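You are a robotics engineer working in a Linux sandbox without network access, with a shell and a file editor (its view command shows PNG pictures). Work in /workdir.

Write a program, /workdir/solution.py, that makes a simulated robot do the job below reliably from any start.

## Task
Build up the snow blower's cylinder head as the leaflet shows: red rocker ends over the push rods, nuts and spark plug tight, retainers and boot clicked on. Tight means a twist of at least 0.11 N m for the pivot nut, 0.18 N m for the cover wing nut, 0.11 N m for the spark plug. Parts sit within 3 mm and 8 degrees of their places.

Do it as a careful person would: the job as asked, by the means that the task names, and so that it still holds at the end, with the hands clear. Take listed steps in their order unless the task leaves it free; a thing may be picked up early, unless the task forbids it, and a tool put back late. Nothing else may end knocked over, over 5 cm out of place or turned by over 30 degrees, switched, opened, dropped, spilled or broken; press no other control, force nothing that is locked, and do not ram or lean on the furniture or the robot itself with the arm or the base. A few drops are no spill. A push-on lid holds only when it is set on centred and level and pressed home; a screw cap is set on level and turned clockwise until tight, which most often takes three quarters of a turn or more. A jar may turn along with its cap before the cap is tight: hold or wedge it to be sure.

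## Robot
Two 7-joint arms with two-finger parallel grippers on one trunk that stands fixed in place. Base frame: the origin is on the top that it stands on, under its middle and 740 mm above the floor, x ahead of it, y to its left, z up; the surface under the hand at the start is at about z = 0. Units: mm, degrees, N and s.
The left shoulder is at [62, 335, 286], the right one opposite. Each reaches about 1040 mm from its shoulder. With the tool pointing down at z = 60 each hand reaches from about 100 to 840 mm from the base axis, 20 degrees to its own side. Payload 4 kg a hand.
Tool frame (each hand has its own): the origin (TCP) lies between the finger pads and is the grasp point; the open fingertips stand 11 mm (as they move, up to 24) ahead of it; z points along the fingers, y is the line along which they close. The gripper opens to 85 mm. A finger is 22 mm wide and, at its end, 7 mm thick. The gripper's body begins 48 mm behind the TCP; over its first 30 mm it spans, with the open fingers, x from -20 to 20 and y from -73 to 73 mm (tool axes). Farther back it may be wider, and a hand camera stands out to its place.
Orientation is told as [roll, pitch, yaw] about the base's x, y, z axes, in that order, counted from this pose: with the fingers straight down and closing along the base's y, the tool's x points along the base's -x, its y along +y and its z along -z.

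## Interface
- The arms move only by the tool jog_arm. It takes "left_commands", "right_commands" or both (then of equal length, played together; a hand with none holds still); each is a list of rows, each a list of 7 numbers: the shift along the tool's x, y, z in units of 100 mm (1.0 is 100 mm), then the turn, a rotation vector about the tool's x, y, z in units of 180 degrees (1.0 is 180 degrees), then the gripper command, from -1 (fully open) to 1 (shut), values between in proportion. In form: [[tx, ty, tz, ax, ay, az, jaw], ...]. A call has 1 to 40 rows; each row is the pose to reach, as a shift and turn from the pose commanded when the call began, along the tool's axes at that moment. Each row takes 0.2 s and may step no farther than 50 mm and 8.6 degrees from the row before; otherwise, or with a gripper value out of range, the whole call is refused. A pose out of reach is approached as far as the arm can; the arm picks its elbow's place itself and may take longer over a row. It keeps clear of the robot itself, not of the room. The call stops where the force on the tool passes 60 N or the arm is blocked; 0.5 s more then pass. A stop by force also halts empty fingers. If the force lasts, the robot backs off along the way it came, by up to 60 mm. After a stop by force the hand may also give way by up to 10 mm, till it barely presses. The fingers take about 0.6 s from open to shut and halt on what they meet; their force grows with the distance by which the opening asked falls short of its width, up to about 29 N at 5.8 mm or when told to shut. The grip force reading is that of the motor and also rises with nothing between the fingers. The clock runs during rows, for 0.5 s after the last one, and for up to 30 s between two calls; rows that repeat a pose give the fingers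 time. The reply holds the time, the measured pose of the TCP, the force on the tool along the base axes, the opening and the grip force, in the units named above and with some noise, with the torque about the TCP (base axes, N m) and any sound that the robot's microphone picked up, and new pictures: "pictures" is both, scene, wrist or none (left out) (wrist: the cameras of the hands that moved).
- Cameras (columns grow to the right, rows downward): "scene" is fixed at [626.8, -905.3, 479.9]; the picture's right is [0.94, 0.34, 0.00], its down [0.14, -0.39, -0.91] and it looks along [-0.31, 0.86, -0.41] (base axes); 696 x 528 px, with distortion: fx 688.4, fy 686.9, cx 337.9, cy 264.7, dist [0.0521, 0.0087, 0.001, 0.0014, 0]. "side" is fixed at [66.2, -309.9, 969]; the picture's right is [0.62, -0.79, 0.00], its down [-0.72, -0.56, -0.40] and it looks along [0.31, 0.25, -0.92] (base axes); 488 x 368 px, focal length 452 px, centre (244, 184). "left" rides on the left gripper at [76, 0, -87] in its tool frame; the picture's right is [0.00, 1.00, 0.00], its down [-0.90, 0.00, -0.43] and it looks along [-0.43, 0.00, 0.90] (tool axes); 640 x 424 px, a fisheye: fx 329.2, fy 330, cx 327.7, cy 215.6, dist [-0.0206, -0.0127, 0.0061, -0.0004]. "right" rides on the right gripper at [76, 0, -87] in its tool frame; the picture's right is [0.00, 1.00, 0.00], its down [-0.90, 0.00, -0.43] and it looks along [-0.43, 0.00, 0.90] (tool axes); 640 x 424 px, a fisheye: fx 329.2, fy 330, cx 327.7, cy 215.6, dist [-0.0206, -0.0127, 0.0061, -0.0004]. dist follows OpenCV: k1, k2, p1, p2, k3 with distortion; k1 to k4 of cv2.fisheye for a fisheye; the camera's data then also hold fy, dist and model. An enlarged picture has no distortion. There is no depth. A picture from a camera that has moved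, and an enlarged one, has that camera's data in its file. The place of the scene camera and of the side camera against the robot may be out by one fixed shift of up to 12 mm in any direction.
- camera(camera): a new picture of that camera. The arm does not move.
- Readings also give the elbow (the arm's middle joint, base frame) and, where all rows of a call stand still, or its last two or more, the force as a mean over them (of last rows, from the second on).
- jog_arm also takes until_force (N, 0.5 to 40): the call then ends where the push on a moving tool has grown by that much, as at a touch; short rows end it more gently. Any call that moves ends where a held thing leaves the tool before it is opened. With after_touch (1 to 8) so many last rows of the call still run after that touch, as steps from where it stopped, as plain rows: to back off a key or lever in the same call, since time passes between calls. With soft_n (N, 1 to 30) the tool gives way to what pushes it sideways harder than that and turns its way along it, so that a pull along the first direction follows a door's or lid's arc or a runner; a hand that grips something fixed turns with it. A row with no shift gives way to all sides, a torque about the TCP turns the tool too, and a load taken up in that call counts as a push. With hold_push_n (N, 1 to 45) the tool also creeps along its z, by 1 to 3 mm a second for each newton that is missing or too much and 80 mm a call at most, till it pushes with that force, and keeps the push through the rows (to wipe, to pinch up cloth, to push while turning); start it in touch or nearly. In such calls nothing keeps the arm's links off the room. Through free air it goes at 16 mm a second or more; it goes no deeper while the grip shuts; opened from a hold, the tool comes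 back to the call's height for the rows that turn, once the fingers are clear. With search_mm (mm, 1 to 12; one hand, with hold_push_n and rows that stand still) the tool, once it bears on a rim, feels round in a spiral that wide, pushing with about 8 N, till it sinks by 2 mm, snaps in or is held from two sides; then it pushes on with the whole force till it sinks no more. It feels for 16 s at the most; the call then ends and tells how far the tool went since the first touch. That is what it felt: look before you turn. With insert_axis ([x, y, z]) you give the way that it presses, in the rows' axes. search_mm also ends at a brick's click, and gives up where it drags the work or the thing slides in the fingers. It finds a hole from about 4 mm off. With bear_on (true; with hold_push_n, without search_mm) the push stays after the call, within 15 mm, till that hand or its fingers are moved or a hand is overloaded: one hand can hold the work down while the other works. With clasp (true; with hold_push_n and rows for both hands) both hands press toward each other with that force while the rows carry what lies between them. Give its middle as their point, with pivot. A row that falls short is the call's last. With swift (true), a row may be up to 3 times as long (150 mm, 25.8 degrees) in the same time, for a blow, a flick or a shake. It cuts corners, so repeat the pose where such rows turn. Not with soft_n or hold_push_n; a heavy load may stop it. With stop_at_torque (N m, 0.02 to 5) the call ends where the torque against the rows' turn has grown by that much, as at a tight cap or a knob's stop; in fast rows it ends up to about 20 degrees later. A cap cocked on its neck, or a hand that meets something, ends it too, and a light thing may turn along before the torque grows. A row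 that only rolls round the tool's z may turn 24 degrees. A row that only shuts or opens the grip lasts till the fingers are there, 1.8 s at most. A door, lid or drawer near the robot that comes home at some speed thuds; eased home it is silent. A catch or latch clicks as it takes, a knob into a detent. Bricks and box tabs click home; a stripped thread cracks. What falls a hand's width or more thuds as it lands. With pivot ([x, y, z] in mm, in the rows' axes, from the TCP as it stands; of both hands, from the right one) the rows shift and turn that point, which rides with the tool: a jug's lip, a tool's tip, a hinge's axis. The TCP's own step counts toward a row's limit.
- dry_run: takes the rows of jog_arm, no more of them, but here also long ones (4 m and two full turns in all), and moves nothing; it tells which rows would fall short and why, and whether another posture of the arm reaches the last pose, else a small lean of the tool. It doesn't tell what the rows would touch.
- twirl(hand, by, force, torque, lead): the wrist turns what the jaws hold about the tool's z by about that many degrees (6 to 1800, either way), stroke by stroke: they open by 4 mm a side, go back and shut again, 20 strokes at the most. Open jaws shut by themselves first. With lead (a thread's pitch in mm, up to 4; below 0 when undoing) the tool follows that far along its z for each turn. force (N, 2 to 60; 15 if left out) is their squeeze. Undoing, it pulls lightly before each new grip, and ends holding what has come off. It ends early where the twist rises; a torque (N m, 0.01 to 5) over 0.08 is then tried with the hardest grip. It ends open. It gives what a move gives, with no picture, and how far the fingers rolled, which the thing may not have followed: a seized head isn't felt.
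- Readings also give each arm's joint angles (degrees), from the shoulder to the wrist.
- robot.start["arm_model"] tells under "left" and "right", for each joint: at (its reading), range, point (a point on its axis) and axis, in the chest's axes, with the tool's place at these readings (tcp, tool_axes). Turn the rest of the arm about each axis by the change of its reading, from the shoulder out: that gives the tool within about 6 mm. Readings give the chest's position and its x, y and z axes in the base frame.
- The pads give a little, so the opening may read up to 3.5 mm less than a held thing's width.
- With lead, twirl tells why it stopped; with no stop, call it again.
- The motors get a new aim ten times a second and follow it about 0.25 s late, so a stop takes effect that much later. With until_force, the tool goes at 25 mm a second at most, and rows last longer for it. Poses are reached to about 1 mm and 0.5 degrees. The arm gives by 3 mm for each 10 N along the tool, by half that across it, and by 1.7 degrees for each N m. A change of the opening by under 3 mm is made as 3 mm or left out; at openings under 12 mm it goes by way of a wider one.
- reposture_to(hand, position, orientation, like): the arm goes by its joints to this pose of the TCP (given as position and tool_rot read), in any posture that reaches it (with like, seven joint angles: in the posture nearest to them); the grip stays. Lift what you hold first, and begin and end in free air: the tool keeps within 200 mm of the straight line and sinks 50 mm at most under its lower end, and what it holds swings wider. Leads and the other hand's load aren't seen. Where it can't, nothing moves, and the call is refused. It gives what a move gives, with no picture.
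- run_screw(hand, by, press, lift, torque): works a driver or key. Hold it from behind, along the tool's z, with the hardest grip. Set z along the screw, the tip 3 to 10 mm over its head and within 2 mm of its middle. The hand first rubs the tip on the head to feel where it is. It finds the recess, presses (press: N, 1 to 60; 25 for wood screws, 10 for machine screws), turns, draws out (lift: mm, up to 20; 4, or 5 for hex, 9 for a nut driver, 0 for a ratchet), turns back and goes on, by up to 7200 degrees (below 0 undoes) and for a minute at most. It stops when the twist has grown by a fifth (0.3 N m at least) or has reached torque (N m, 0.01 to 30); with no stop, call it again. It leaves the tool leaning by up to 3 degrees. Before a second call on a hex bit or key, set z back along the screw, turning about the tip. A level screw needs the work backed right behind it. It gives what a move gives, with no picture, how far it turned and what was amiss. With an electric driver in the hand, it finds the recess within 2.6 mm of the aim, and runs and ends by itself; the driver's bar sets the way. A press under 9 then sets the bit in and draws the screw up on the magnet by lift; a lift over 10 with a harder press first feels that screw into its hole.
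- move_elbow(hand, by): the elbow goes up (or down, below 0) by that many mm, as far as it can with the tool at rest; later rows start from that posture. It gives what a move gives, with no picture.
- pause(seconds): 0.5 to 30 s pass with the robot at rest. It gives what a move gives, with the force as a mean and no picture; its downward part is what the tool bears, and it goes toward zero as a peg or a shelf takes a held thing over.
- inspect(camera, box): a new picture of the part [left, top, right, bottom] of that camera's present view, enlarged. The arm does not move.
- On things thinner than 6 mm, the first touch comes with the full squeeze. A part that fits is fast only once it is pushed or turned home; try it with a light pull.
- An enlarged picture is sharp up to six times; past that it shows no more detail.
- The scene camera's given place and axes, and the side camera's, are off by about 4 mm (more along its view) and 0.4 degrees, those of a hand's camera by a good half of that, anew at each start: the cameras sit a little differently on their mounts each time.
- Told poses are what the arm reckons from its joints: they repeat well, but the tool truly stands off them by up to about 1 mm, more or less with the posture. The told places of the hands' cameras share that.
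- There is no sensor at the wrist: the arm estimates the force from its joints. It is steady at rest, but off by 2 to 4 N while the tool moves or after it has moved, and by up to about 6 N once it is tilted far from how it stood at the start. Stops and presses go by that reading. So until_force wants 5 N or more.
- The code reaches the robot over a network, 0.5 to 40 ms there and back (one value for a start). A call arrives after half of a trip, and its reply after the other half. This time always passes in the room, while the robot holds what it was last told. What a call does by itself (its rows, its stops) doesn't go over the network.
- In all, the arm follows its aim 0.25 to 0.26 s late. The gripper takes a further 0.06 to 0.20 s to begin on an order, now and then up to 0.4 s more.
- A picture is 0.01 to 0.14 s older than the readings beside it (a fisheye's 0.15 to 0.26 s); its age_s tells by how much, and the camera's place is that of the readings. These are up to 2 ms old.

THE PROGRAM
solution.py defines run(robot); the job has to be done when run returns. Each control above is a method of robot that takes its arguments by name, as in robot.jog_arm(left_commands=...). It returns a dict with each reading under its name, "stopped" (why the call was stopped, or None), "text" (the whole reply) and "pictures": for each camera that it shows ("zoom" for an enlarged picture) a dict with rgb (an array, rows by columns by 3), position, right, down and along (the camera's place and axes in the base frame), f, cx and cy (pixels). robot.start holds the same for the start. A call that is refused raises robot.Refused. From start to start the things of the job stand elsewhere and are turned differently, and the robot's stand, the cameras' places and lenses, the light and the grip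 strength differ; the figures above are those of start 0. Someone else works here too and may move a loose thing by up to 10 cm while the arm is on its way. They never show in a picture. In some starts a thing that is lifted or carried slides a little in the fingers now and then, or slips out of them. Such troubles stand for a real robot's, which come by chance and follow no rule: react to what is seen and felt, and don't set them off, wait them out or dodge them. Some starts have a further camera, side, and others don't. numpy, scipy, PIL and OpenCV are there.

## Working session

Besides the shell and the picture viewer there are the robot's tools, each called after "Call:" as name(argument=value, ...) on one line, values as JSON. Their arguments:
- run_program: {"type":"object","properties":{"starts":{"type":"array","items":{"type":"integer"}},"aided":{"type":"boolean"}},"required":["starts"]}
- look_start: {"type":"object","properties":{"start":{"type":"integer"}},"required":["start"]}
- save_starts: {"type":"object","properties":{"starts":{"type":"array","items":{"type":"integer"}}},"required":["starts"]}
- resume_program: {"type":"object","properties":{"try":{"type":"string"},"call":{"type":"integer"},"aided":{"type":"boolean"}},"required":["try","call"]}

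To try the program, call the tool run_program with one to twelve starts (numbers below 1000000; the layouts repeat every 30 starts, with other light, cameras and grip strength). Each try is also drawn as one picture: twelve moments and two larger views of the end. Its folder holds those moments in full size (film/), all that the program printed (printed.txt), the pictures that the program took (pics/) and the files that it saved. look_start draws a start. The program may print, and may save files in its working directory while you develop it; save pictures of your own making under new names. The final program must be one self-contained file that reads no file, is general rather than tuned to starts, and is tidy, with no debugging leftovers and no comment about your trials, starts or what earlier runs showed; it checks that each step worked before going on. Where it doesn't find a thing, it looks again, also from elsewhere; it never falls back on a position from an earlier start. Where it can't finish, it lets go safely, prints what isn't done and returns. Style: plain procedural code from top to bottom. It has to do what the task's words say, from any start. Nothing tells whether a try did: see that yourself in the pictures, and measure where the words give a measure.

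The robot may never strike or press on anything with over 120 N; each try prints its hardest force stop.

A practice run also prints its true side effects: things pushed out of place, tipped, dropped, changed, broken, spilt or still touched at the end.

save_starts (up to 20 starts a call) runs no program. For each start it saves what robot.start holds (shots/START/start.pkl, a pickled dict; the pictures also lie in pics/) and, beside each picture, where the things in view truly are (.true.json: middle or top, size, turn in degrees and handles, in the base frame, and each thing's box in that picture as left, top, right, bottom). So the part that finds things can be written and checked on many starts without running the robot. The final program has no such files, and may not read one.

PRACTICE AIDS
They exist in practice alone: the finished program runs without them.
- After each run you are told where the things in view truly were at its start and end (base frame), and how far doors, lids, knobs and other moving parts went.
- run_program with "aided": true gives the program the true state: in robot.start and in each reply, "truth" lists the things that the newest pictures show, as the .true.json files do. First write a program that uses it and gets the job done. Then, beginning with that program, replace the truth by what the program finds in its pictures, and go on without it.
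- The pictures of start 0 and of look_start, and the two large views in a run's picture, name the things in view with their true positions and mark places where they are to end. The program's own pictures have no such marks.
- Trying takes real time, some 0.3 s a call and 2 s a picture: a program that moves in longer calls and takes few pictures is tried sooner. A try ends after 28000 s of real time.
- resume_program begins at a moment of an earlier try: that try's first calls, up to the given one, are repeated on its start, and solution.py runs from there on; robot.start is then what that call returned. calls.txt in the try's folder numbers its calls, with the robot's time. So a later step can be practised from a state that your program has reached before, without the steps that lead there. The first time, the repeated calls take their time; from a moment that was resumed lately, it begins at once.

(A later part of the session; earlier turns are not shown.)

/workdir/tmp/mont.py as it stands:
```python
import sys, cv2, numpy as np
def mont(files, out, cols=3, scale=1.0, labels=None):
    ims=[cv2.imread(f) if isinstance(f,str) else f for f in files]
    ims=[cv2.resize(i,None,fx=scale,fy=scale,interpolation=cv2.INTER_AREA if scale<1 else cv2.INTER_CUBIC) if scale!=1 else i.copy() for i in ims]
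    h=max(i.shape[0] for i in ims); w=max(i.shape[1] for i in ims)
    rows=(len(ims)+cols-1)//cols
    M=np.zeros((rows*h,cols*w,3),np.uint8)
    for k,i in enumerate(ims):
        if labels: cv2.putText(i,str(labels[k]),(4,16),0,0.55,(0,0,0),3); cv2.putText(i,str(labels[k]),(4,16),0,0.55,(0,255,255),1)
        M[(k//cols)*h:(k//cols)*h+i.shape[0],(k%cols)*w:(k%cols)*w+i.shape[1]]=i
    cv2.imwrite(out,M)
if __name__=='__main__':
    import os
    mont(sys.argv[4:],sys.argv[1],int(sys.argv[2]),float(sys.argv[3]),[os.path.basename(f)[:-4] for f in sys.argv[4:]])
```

View /workdir/tmp/sc0.png

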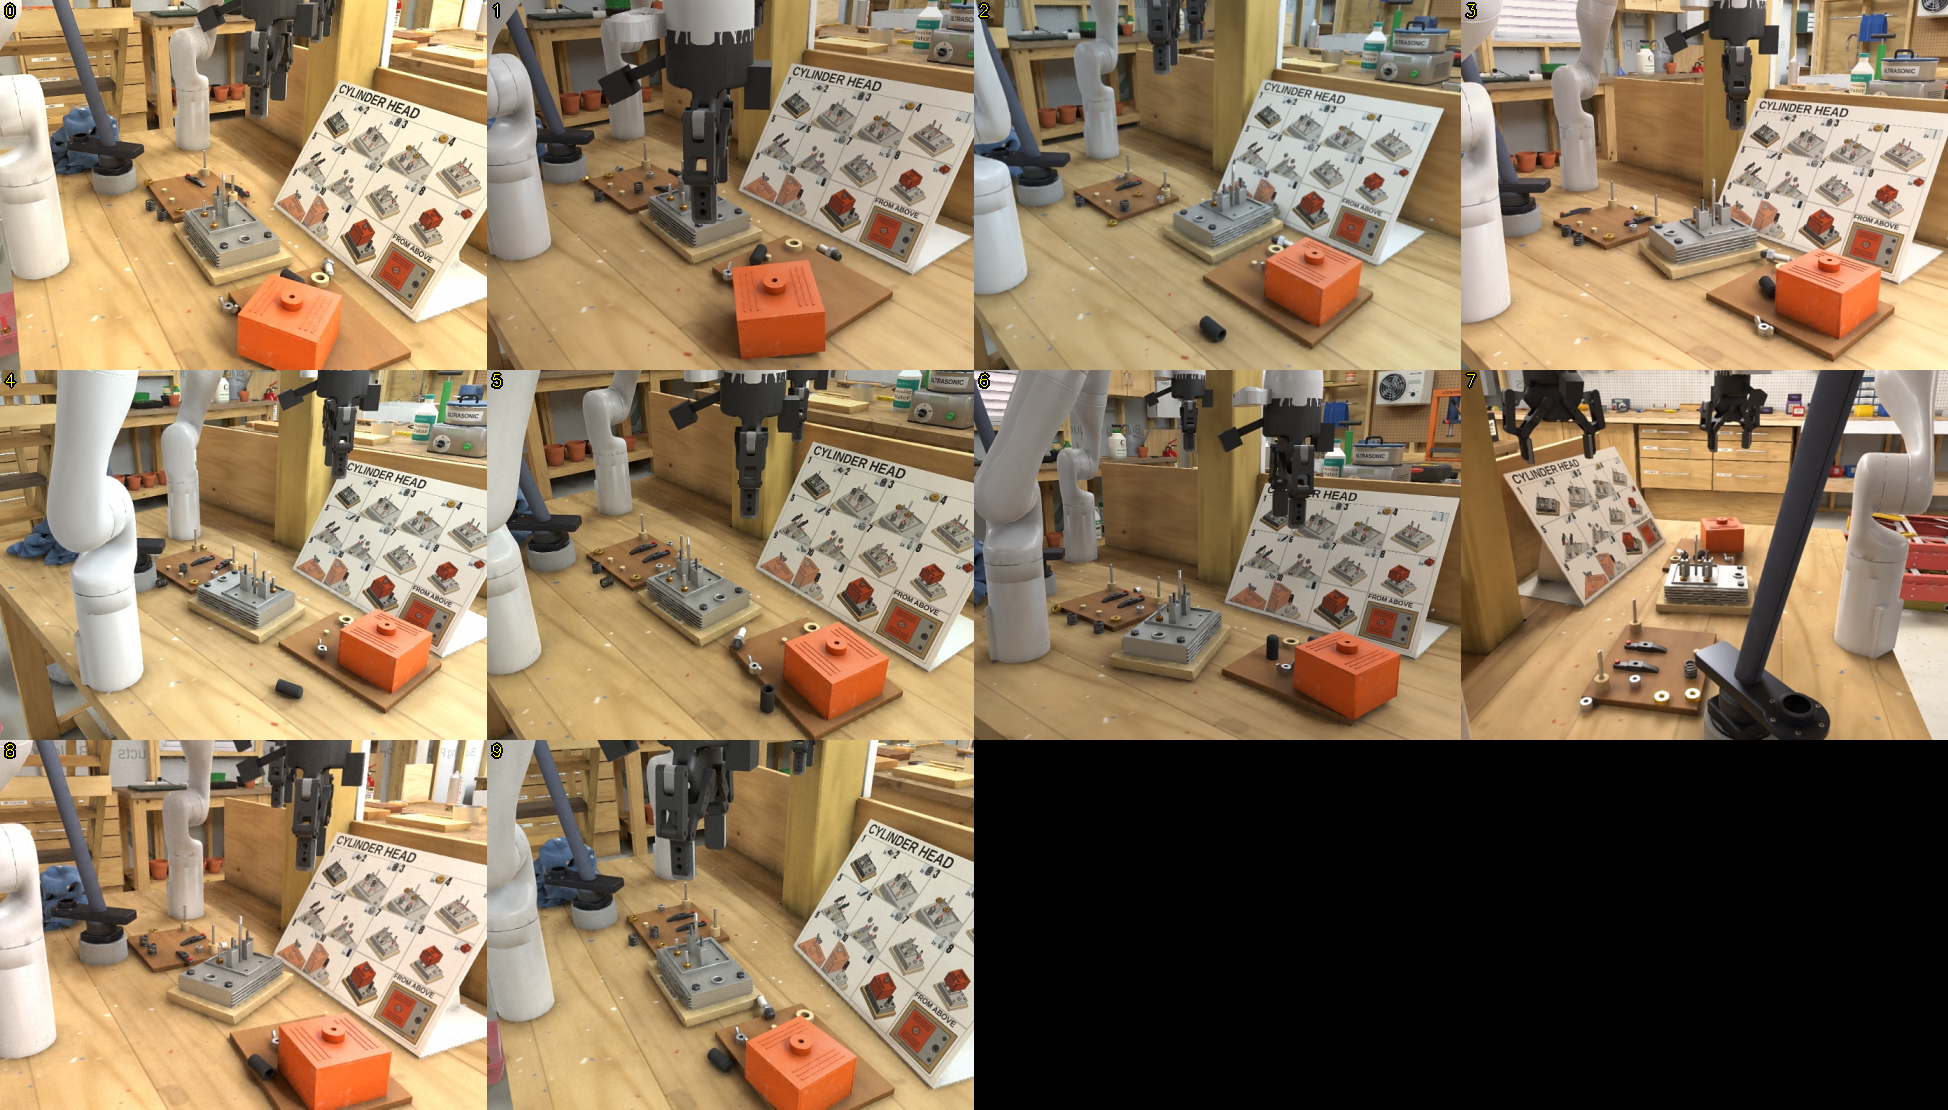

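View /workdir/tmp/sc10.png

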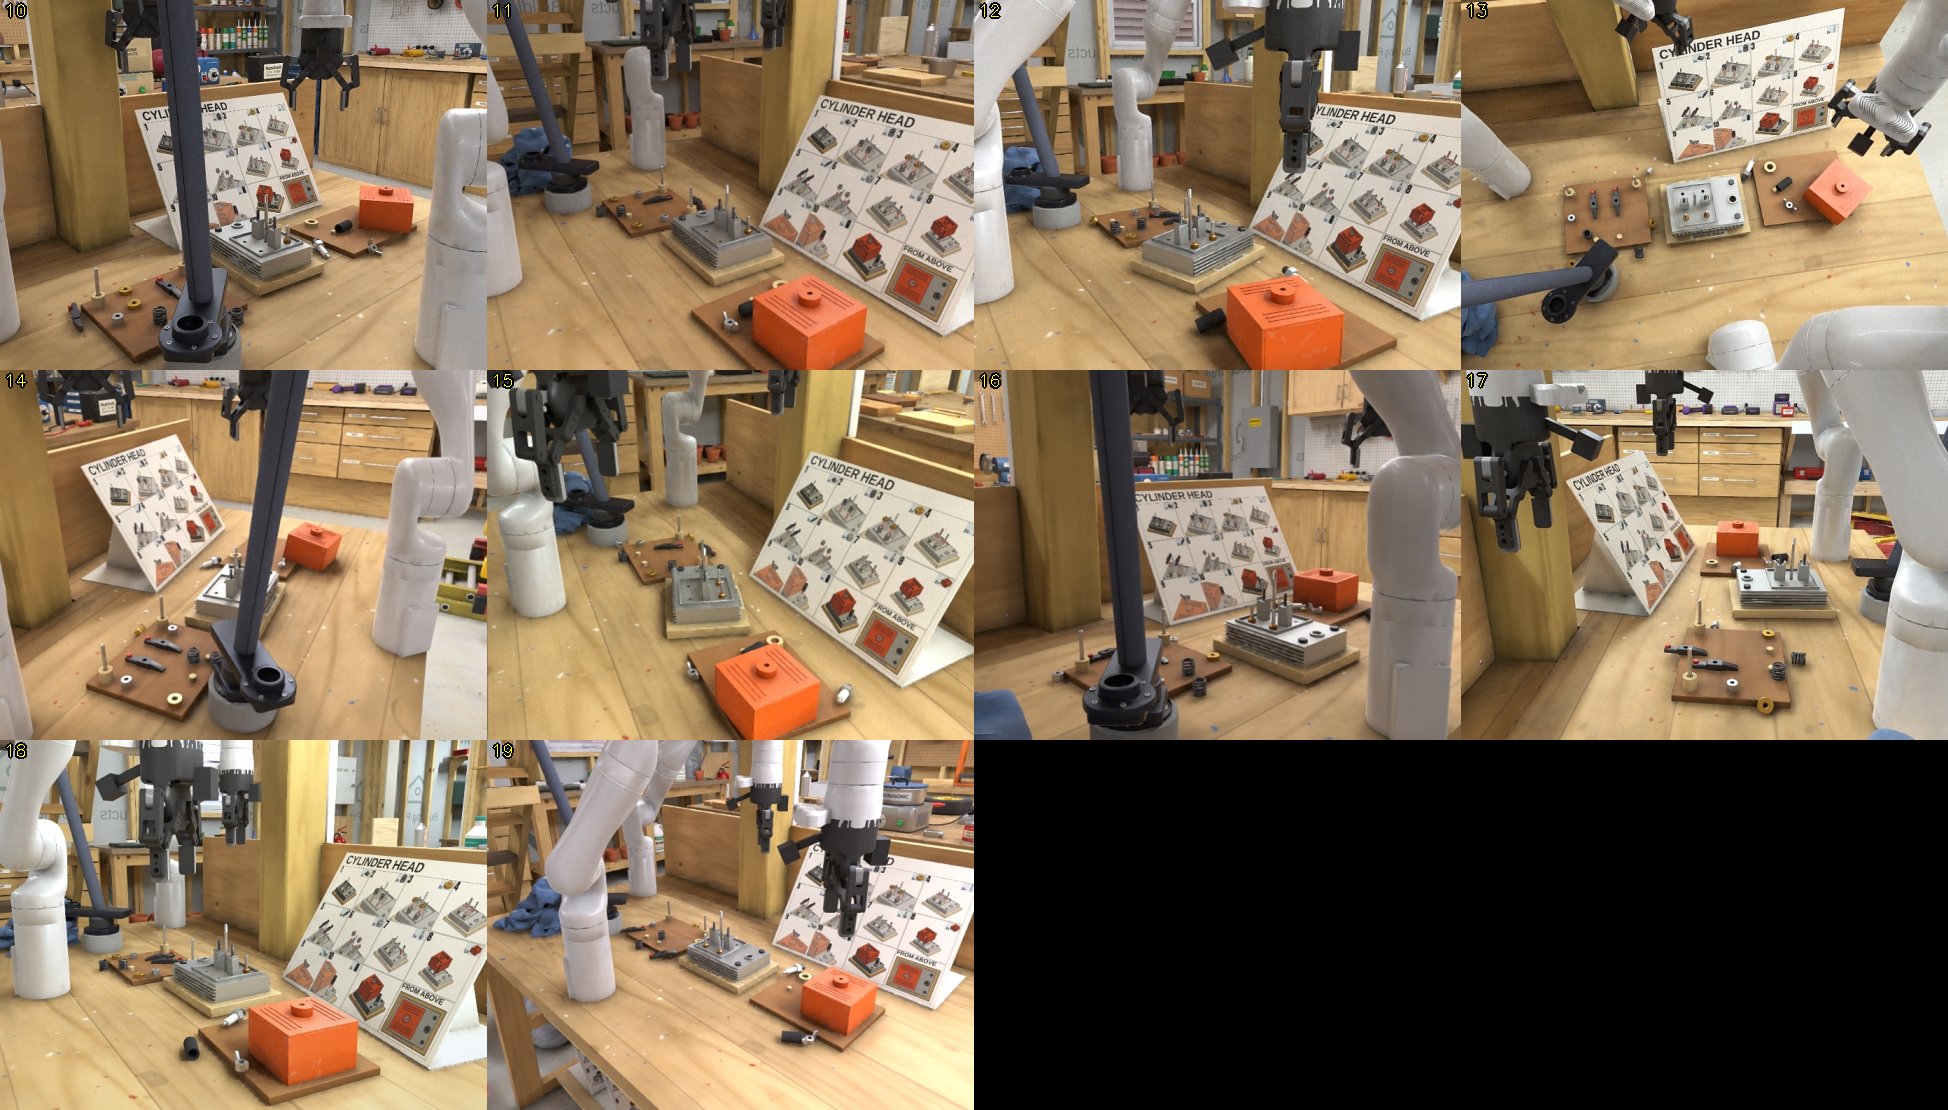

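View /workdir/tmp/sc20.png

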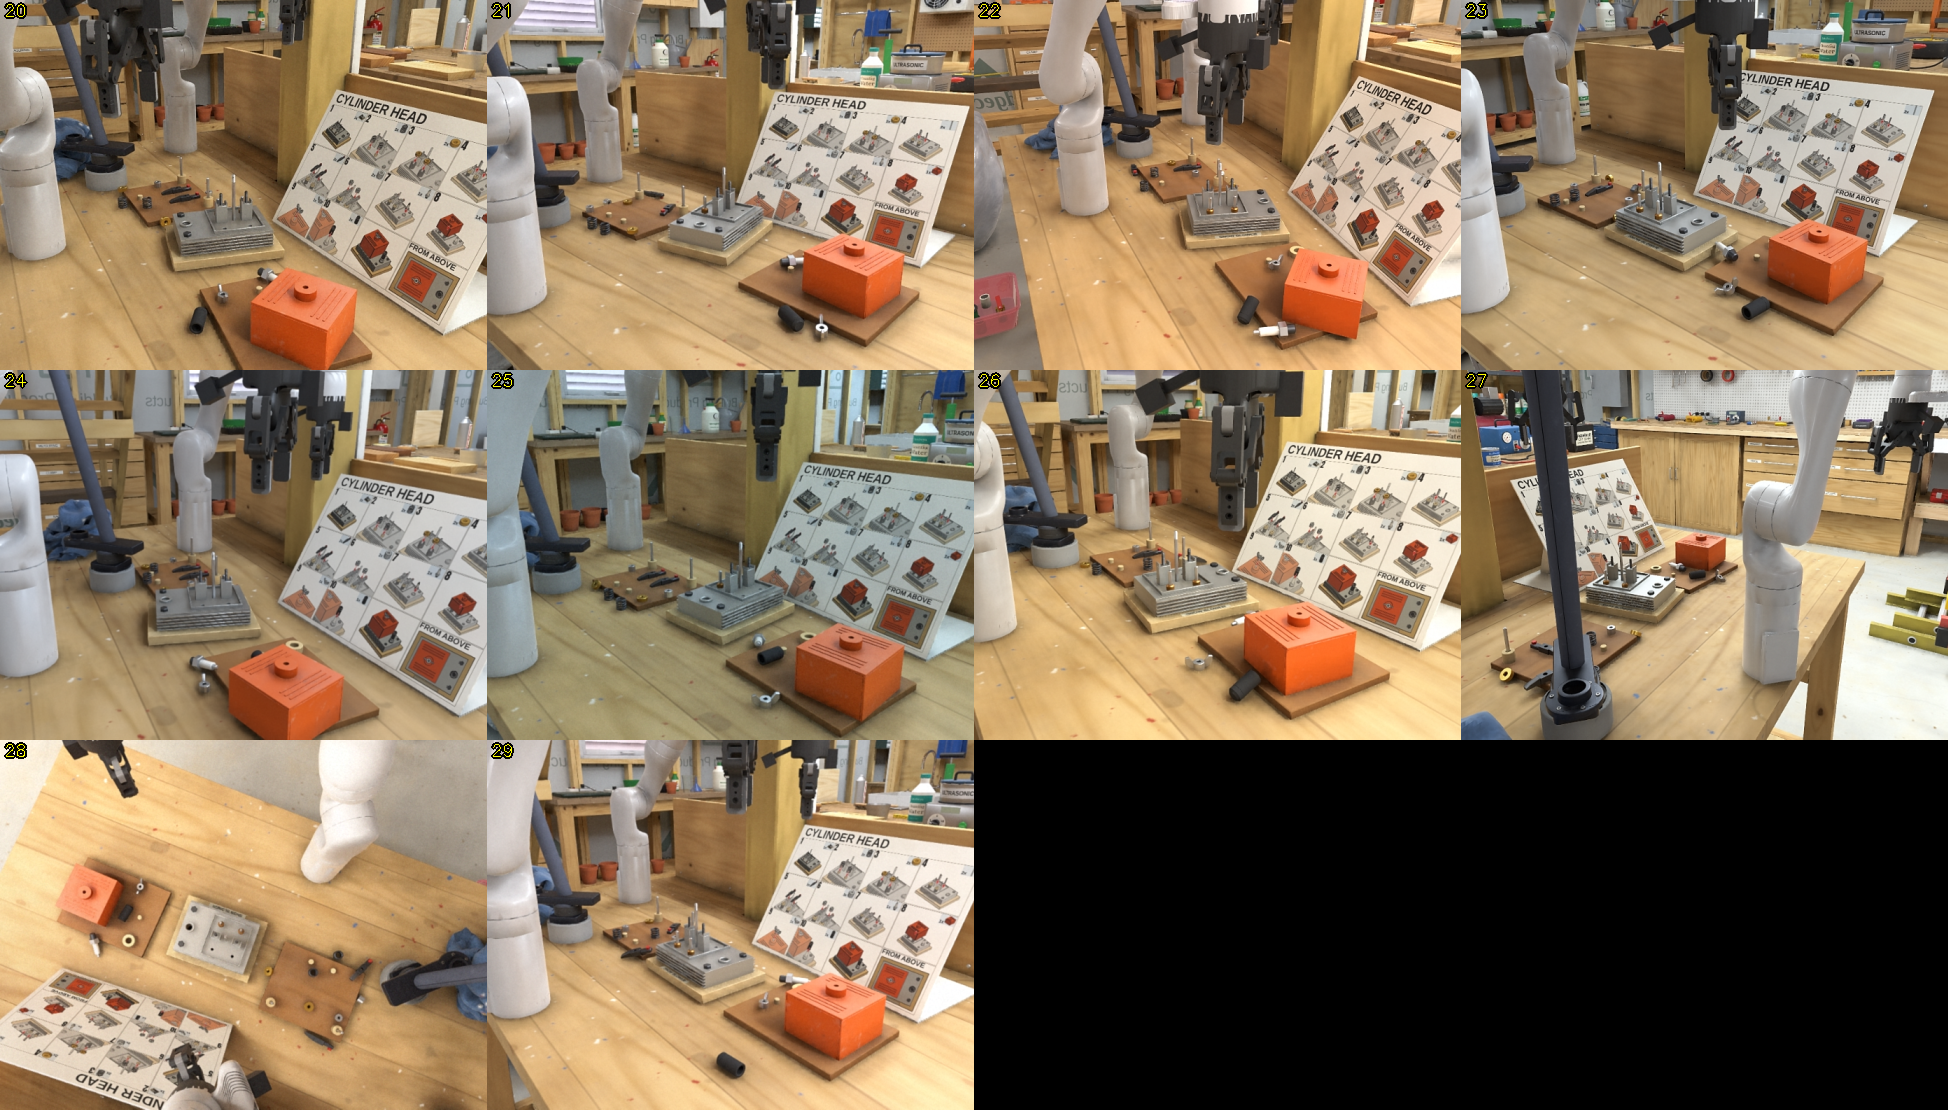

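```bash
cd /workdir; cat > tmp/truth.py <<'E'
import json,glob
def truth(i):
    th={}
    for f in glob.glob(f'/workdir/shots/{i}/pics/*.true.json'):
        for t in json.load(open(f))['things']:
            th[(t['name'],tuple(t['centre']))]=t
    return sorted(th.values(),key=lambda t:t['name'])
E
python3 - <<'E'
import sys; sys.path.insert(0,'tmp')
from truth import truth
names=['valve spring','spring retainer','push rod','rocker arm','pivot nut','valve cover','cover wing nut','spark plug','plug boot','parts board']
for n in names:
    print('==',n, set(tuple(t['size']) for i in range(30) for t in truth(i) if t['name']==n))
    print('; '.join(f"{i}:"+' '.join(f"({t['centre'][0]:.0f},{t['centre'][1]:.0f},{t['centre'][2]:.0f} t{t['tilt']})" for t in truth(i) if t['name']==n) for i in range(30)))
print(set(k for i in range(30) for t in truth(i) for k in t))
E
cat > solution.py <<'E'
import numpy as np, cv2
def run(robot):
    def sv(r,n): cv2.imwrite(n+'.png', r['pictures']['zoom']['rgb'][:,:,::-1]); print(n, {k:(v if k!='rgb' else v.shape) for k,v in r['pictures']['zoom'].items()})
    sv(robot.inspect(camera='scene', box=[380,100,696,460]),'leaf')
    sv(robot.inspect(camera='scene', box=[440,130,600,260]),'leaf1')
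    sv(robot.inspect(camera='scene', box=[560,150,696,290]),'leaf2')
    sv(robot.inspect(camera='scene', box=[390,210,560,360]),'leaf3')
    sv(robot.inspect(camera='scene', box=[500,250,670,450]),'leaf4')
    sv(robot.inspect(camera='scene', box=[250,230,420,400]),'head')
    r=robot.inspect(camera='right', box=[330,0,540,160]); sv(r,'headr')
    print(r['text'])
    print([k for k in dir(robot) if not k.startswith('_')])
E
```

```text
== valve spring {(20.0, 20.0, 22.0)}
0:(139,-81,11 t0) (183,-112,11 t0); 1:(128,-129,11 t0) (209,-107,23 t0); 2:(107,-40,11 t0) (221,-82,23 t0); 3:(153,-88,11 t0) (117,-42,11 t0); 4:(108,40,23 t0) (66,-13,10 t90); 5:(116,-42,11 t0) (154,-100,10 t90); 6:(184,-257,11 t0) (124,-208,11 t0); 7:(139,-14,23 t0) (133,-80,10 t90); 8:(68,57,23 t0) (106,18,23 t0); 9:(139,-78,11 t0) (177,-52,23 t0); 10:(105,-35,11 t0) (80,76,23 t0); 11:(100,-37,11 t0) (156,-47,23 t0); 12:(169,-69,23 t0) (213,-32,23 t0); 13:(65,79,23 t0) (104,-42,10 t90); 14:(113,42,23 t0) (89,11,23 t0); 15:(247,-121,23 t0) (105,-100,11 t0); 16:(135,-70,11 t0) (177,-52,23 t0); 17:(229,257,23 t0) (192,197,10 t90); 18:(99,-174,11 t0) (156,-192,23 t0); 19:(123,-124,11 t0) (180,-88,23 t0); 20:(110,-115,11 t0) (177,-123,23 t0); 21:(144,-80,11 t0) (110,-48,11 t0); 22:(139,-156,23 t0) (140,-214,11 t0); 23:(154,4,23 t0) (117,-20,23 t0); 24:(64,77,23 t0) (82,14,23 t0); 25:(136,-63,11 t0) (177,-109,11 t0); 26:(231,-36,23 t0) (124,-57,11 t0); 27:(106,-30,11 t0) (206,-32,23 t0); 28:(184,-99,23 t0) (112,-113,11 t0); 29:(211,-11,23 t0) (125,-28,23 t0)
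== spring retainer {(22.0, 22.0, 8.0)}
0:(81,17,16 t0) (214,-90,16 t0); 1:(117,-31,16 t0) (66,-42,10 t40); 2:(234,-2,16 t0) (205,-129,4 t0); 3:(257,54,16 t0) (214,-90,16 t0); 4:(133,207,11 t56) (144,-19,16 t0); 5:(101,23,16 t0) (214,-90,16 t0); 6:(79,-143,10 t36) (214,-231,16 t0); 7:(95,12,16 t0) (116,51,16 t0); 8:(1,83,11 t55) (38,165,4 t180); 9:(97,6,16 t0) (214,-90,16 t0); 10:(118,125,16 t0) (158,151,16 t0); 11:(101,23,16 t0) (214,-90,16 t0); 12:(89,-5,11 t55) (214,-90,16 t0); 13:(-7,68,4 t180) (178,-21,11 t51); 14:(30,94,16 t0) (237,108,10 t39); 15:(206,67,10 t41) (214,-161,16 t0); 16:(101,23,16 t0) (233,-89,16 t0); 17:(251,324,10 t40) (238,135,16 t0); 18:(101,-118,16 t0) (214,-231,16 t0); 19:(270,3,10 t43) (283,-117,16 t0); 20:(74,-51,16 t8) (244,-174,11 t90); 21:(165,71,16 t0) (204,-103,16 t0); 22:(146,-71,16 t0) (334,-131,10 t40); 23:(215,132,11 t90) (253,-91,10 t43); 24:(30,94,16 t0) (144,-19,16 t0); 25:(91,-8,11 t47) (214,-90,16 t0); 26:(80,-20,4 t180) (236,-104,11 t55); 27:(147,111,10 t39) (226,-119,10 t38); 28:(223,-31,16 t0) (276,-140,10 t40); 29:(169,90,16 t0) (329,-20,4 t0)
== push rod {(6.0, 6.0, 66.0)}
0:(187,110,45 t0) (301,-4,45 t0); 1:(187,39,45 t0) (301,-74,45 t0); 2:(187,110,45 t0) (301,-4,45 t0); 3:(187,110,45 t0) (301,-4,45 t0); 4:(117,180,45 t0) (230,67,45 t0); 5:(187,110,45 t0) (301,-4,45 t0); 6:(187,-32,45 t0) (301,-145,45 t0); 7:(187,110,45 t0) (301,-4,45 t0); 8:(117,180,45 t0) (230,67,45 t0); 9:(187,110,45 t0) (301,-4,45 t0); 10:(117,180,45 t0) (230,67,45 t0); 11:(187,110,45 t0) (301,-4,45 t0); 12:(187,110,45 t0) (301,-4,45 t0); 13:(117,180,45 t0) (230,67,45 t0); 14:(117,180,45 t0) (230,67,45 t0); 15:(187,39,45 t0) (301,-74,45 t0); 16:(187,110,45 t0) (301,-4,45 t0); 17:(360,295,45 t0) (360,135,45 t0); 18:(187,-32,45 t0) (301,-145,45 t0); 19:(187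,39,45 t0) (301,-74,45 t0); 20:(187,39,45 t0) (301,-74,45 t0); 21:(187,110,45 t0) (301,-4,45 t0); 22:(187,-32,45 t0) (301,-145,45 t0); 23:(187,110,45 t0) (301,-4,45 t0); 24:(117,180,45 t0) (230,67,45 t0); 25:(187,110,45 t0) (301,-4,45 t0); 26:(187,110,45 t0) (301,-4,45 t0); 27:(187,110,45 t0) (301,-4,45 t0); 28:(187,39,45 t0) (301,-74,45 t0); 29:(187,110,45 t0) (301,-4,45 t0)
== rocker arm {(14.0, 72.0, 13.0)}
0:(182,60,19 t0) (289,56,15 t24); 1:(271,16,7 t90) (270,-101,19 t0); 2:(201,48,19 t0) (292,54,16 t18); 3:(109,69,16 t23) (263,6,19 t0); 4:(147,106,19 t0) (206,91,19 t0); 5:(201,48,19 t0) (239,10,19 t0); 6:(201,-93,19 t0) (239,-131,19 t0); 7:(201,48,19 t0) (239,10,19 t0); 8:(182,16,19 t0) (165,113,19 t0); 9:(201,48,19 t0) (239,10,19 t0); 10:(92,209,7 t90) (168,81,19 t0); 11:(201,48,19 t0) (291,78,7 t90); 12:(236,52,19 t0) (276,26,19 t0); 13:(130,119,19 t0) (168,81,19 t0); 14:(130,119,19 t0) (168,81,19 t0); 15:(187,-21,19 t0) (274,19,7 t90); 16:(244,85,19 t0) (239,10,19 t0); 17:(326,242,19 t0) (377,203,19 t0); 18:(201,-93,19 t0) (231,-124,19 t0); 19:(91,-38,19 t0) (195,-186,16 t19); 20:(201,-22,19 t0) (239,-61,19 t0); 21:(213,159,5 t177) (264,20,19 t0); 22:(61,-119,7 t0) (197,-87,19 t0); 23:(201,48,19 t0) (283,55,18 t20); 24:(130,119,19 t0) (168,81,19 t0); 25:(201,48,19 t0) (239,10,19 t0); 26:(201,48,19 t0) (305,46,15 t15); 27:(201,48,19 t0) (111,47,19 t0); 28:(234,49,7 t90) (77,-63,17 t18); 29:(243,50,19 t0) (196,-112,17 t22)
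== pivot nut {(17.0, 17.0, 13.0)}
0:(167,132,7 t0) (263,1,19 t0); 1:(123,28,8 t90) (213,-23,19 t0); 2:(168,90,19 t0) (293,-35,19 t0); 3:(237,109,8 t90) (257,-47,19 t0); 4:(12,148,7 t180) (186,23,19 t0); 5:(257,90,7 t0) (257,-47,19 t0); 6:(262,-188,19 t0) (246,-29,8 t90); 7:(176,139,7 t0) (166,67,19 t0); 8:(235,121,8 t90) (199,60,19 t0); 9:(136,74,19 t0) (257,-47,19 t0); 10:(73,136,19 t0) (225,21,8 t90); 11:(144,66,19 t0) (257,-47,19 t0); 12:(203,84,19 t0) (166,50,19 t0); 13:(73,136,19 t0) (280,70,8 t90); 14:(91,153,19 t0) (202,55,19 t0); 15:(114,-35,19 t0) (56,-38,8 t90); 16:(181,146,7 t0) (328,-17,7 t0); 17:(298,295,19 t0) (335,102,8 t90); 18:(141,-108,19 t0) (242,-212,19 t0); 19:(144,-5,19 t0) (334,-60,7 t0); 20:(144,-5,19 t0) (273,2,7 t0); 21:(113,92,8 t90) (90,21,19 t0); 22:(284,-79,8 t90) (232,-117,19 t0); 23:(144,66,19 t0) (270,-28,19 t0); 24:(61,182,8 t90) (186,23,19 t0); 25:(144,87,19 t0) (262,-63,19 t0); 26:(163,74,19 t0) (313,-49,8 t90); 27:(341,-3,7 t0) (237,-73,19 t0); 28:(106,-1,8 t90) (172,16,19 t0); 29:(128,25,19 t0) (264,-31,19 t0)
== valve cover {(102.0, 106.0, 79.0)}
0:(522,-390,52 t0); 1:(506,-517,49 t7); 2:(582,-368,52 t0); 3:(575,-363,52 t0); 4:(505,-290,52 t0); 5:(579,-382,52 t0); 6:(574,-539,52 t0); 7:(559,-402,52 t0); 8:(525,-305,52 t0); 9:(549,-385,52 t0); 10:(500,-326,52 t0); 11:(589,-368,52 t0); 12:(537,-404,52 t0); 13:(494,-331,52 t0); 14:(410,-352,48 t9); 15:(562,-460,52 t0); 16:(559,-342,52 t0); 17:(300,-313,52 t0); 18:(584,-515,52 t0); 19:(575,-433,52 t0); 20:(581,-449,52 t0); 21:(573,-348,52 t0); 22:(601,-511,52 t0); 23:(572,-340,52 t0); 24:(490,-339,52 t0); 25:(578,-375,52 t0); 26:(557,-359,52 t0); 27:(572,-356,52 t0); 28:(588,-457,52 t0); 29:(585,-369,52 t0)
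== cover wing nut {(37.0, 16.0, 18.0)}
0:(414,-341,9 t0); 1:(432,-409,21 t0); 2:(525,-299,21 t0); 3:(481,-403,9 t0); 4:(410,-264,21 t0); 5:(463,-359,21 t0); 6:(503,-474,21 t0); 7:(460,-345,21 t0); 8:(441,-248,21 t0); 9:(450,-323,21 t0); 10:(358,-281,14 t51); 11:(481,-364,21 t0); 12:(513,-284,21 t0); 13:(409,-260,21 t0); 14:(380,-252,21 t0); 15:(431,-421,9 t0); 16:(480,-303,21 t0); 17:(222,-208,21 t0); 18:(513,-561,21 t0); 19:(506,-510,10 t6); 20:(449,-402,21 t0); 21:(508,-438,10 t6); 22:(507,-432,21 t0); 23:(434,-358,12 t31); 24:(362,-307,9 t0); 25:(467,-409,9 t0); 26:(424,-373,9 t0); 27:(454,-372,12 t32); 28:(479,-441,21 t0); 29:(478,-306,21 t0)
== spark plug {(20.0, 23.0, 60.0)}
0:(543,-194,14 t80); 1:(594,-309,9 t99); 2:(564,-203,9 t99); 3:(530,-198,22 t90); 4:(488,-192,22 t90); 5:(438,-288,22 t90); 6:(593,-379,15 t115); 7:(553,-268,22 t90); 8:(553,-208,22 t90); 9:(467,-235,22 t89); 10:(355,-181,9 t99); 11:(577,-250,19 t63); 12:(543,-193,9 t99); 13:(431,-128,14 t75); 14:(468,-102,9 t99); 15:(664,-392,15 t72); 16:(503,-258,22 t90); 17:(299,-169,22 t90); 18:(465,-423,22 t90); 19:(514,-280,22 t90); 20:(511,-333,22 t90); 21:(507,-263,22 t90); 22:(544,-597,22 t90); 23:(443,-262,22 t90); 24:(342,-261,14 t77); 25:(453,-249,15 t73); 26:(468,-227,11 t91); 27:(531,-277,22 t90); 28:(626,-352,15 t115); 29:(533,-218,22 t90)
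== plug boot {(20.0, 20.0, 40.0)}
0:(495,-258,22 t90); 1:(477,-355,22 t90); 2:(431,-449,10 t90); 3:(501,-311,22 t90); 4:(350,-361,10 t90); 5:(482,-426,20 t180); 6:(493,-422,32 t0); 7:(516,-296,22 t90); 8:(432,-316,22 t90); 9:(432,-369,10 t90); 10:(444,-234,22 t90); 11:(503,-320,22 t90); 12:(441,-368,17 t68); 13:(448,-221,22 t90); 14:(422,-210,32 t0); 15:(510,-351,22 t90); 16:(477,-420,10 t90); 17:(189,-276,10 t90); 18:(428,-515,10 t90); 19:(475,-506,10 t90); 20:(431,-455,10 t90); 21:(471,-414,10 t90); 22:(496,-562,16 t116); 23:(467,-410,10 t90); 24:(428,-237,22 t90); 25:(473,-309,22 t90); 26:(496,-426,15 t111); 27:(462,-313,22 t90); 28:(532,-395,22 t90); 29:(440,-467,10 t90)
== parts board {(220.0, 170.0, 23.0), (200.0, 170.0, 32.0)}
0:(541,-329,12 t0); 1:; 2:(202,11,16 t0); 3:(541,-329,12 t0); 4:; 5:; 6:(541,-470,12 t0); 7:(541,-329,12 t0); 8:(496,-267,12 t0); 9:(541,-329,12 t0); 10:; 11:; 12:; 13:; 14:(470,-258,12 t0); 15:; 16:(541,-329,12 t0); 17:; 18:(553,-479,12 t0); 19:(541,-400,12 t0); 20:(539,-418,12 t0); 21:(541,-329,12 t0); 22:(541,-470,12 t0); 23:(541,-329,12 t0); 24:; 25:(541,-329,12 t0); 26:(542,-323,12 t0); 27:; 28:; 29:
{'box', 'yaw', 'centre', 'name', 'tilt', 'foot_top_z', 'size'}
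```

Call:
run_program(starts=[0], aided=true)

```text
start 0: the program ran to its end; ended at 0 s after 7 calls; force stops 0; side effects: none; picture: runs/003_start0/film.png
truly, at the start (base frame, mm): cylinder head middle [354.0, -170.0, 72.0], turned -45.0 degrees; valve spring middle [139.0, -81.0, 11.0], turned -70.0 degrees; push rod middle [187.0, 110.0, 45.0], turned -45.0 degrees; rocker arm middle [182.0, 60.0, 19.0], turned 59.0 degrees; valve spring middle [183.0, -112.0, 11.0], turned 39.0 degrees; push rod middle [301.0, -4.0, 45.0], turned -45.0 degrees; rocker arm middle [289.0, 56.0, 15.0], turned -103.0 degrees; valve cover middle [522.0, -390.0, 52.0], turned -99.0 degrees; spring retainer middle [81.0, 17.0, 16.0], turned 26.0 degrees; pivot nut middle [167.0, 132.0, 7.0], turned -173.0 degrees; spring retainer middle [214.0, -90.0, 16.0], turned -45.0 degrees; pivot nut middle [263.0, 1.0, 19.0], turned -141.0 degrees; cover wing nut middle [414.0, -341.0, 9.0], turned 160.0 degrees; spark plug middle [543.0, -194.0, 14.0], turned 15.0 degrees; plug boot middle [495.0, -258.0, 22.0], turned 58.0 degrees; parts board middle [541.0, -329.0, 12.0], turned -45.0 degrees
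truly, at the end (base frame, mm): cylinder head middle [354.0, -170.0, 72.0], turned -45.0 degrees; valve spring middle [139.0, -81.0, 11.0], turned -70.0 degrees; push rod middle [187.0, 110.0, 45.0], turned -45.0 degrees; rocker arm middle [182.0, 60.0, 19.0], turned 59.0 degrees; valve spring middle [183.0, -112.0, 11.0], turned 39.0 degrees; push rod middle [301.0, -4.0, 45.0], turned -45.0 degrees; rocker arm middle [289.0, 56.0, 15.0], turned -103.0 degrees; valve cover middle [522.0, -390.0, 52.0], turned -99.0 degrees; spring retainer middle [81.0, 17.0, 16.0], turned 26.0 degrees; pivot nut middle [167.0, 132.0, 7.0], turned -173.0 degrees; spring retainer middle [214.0, -90.0, 16.0], turned -45.0 degrees; pivot nut middle [263.0, 1.0, 19.0], turned -141.0 degrees; cover wing nut middle [414.0, -341.0, 9.0], turned 160.0 degrees; spark plug middle [543.0, -194.0, 14.0], turned 15.0 degrees; plug boot middle [495.0, -258.0, 22.0], turned 58.0 degrees; parts board middle [541.0, -329.0, 12.0], turned -45.0 degrees
leaf {'position': array([ 626.8, -905.3,  479.9]), 'right': array([0.9412, 0.3378, 0.    ]), 'down': array([ 0.1393, -0.3881, -0.911 ]), 'along': array([-0.3077,  0.8575, -0.4124]), 'f': 1003.2, 'cx': 177.7, 'cy': 239.8, 'age_s': 0.031, 'rgb': (524, 696, 3)}
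leaf1 {'position': array([ 626.8, -905.3,  479.9]), 'right': array([0.9412, 0.3378, 0.    ]), 'down': array([ 0.1393, -0.3881, -0.911 ]), 'along': array([-0.3077,  0.8575, -0.4124]), 'f': 2774.8, 'cx': -380.5, 'cy': 542.6, 'age_s': 0.025, 'rgb': (524, 696, 3)}
leaf2 {'position': array([ 626.8, -905.3,  479.9]), 'right': array([0.9412, 0.3378, 0.    ]), 'down': array([ 0.1393, -0.3881, -0.911 ]), 'along': array([-0.3077,  0.8575, -0.4124]), 'f': 2588.0, 'cx': -640.7, 'cy': 429.1, 'age_s': 0.018, 'rgb': (524, 696, 3)}
leaf3 {'position': array([ 626.8, -905.3,  479.9]), 'right': array([0.9412, 0.3378, 0.    ]), 'down': array([ 0.1393, -0.3881, -0.911 ]), 'along': array([-0.3077,  0.8575, -0.4124]), 'f': 2401.0, 'cx': -127.3, 'cy': 191.1, 'age_s': 0.022, 'rgb': (524, 696, 3)}
leaf4 {'position': array([ 626.8, -905.3,  479.9]), 'right': array([0.9412, 0.3378, 0.    ]), 'down': array([ 0.1393, -0.3881, -0.911 ]), 'along': array([-0.3077,  0.8575, -0.4124]), 'f': 1813.0, 'cx': -240.5, 'cy': 38.5, 'age_s': 0.048, 'rgb': (524, 696, 3)}
head {'position': array([ 626.8, -905.3,  479.9]), 'right': array([0.9412, 0.3378, 0.    ]), 'down': array([ 0.1393, -0.3881, -0.911 ]), 'along': array([-0.3077,  0.8575, -0.4124]), 'f': 2120.0, 'cx': 357.1, 'cy': 106.9, 'age_s': 0.042, 'rgb': (524, 696, 3)}
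headr {'position': array([ 381.2, -294.6,  409.8]), 'right': array([-2.3e-03,  1.0e+00, -4.0e-04]), 'down': array([0.9017, 0.0023, 0.4324]), 'along': array([ 4.324e-01,  6.000e-04, -9.017e-01]), 'f': 669.4, 'cx': -5.0, 'cy': 703.4, 'age_s': 0.202, 'rgb': (640, 640, 3)}
2.03 times; it has an f, cx and cy of its own
['Refused', 'start']
```

```bash
cd /workdir; ls -R runs | head -50; cat runs/003_start0/calls.txt; python3 tmp/mont.py tmp/m.png 2 1.3 runs/003_start0/leaf[1-4].png; python3 tmp/mont.py tmp/m2.png 2 1.3 runs/003_start0/head*.png
```

```text
runs:
003_start0

runs/003_start0:
calls.txt
film
film.png
head.png
headr.png
leaf.png
leaf1.png
leaf2.png
leaf3.png
leaf4.png
pics
printed.txt
solution.py

runs/003_start0/film:
00_0s.png
01_0s.png
02_0s.png
03_0s.png
04_0s.png
05_0s.png
06_0s.png
07_0s.png
08_0s.png
09_0s.png
10_0s.png
11_0s.png

runs/003_start0/pics:
000_left.json
000_left.png
000_right.json
000_right.png
000_scene.json
000_scene.png
000_side.json
000_side.png
001_zoom.json
001_zoom.png
002_zoom.json
002_zoom.png
003_zoom.json
003_zoom.png
004_zoom.json
004_zoom.png
005_zoom.json
1 0.1 s inspect
2 0.1 s inspect
3 0.2 s inspect
4 0.2 s inspect
5 0.3 s inspect
6 0.4 s inspect
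7 0.4 s inspect
```

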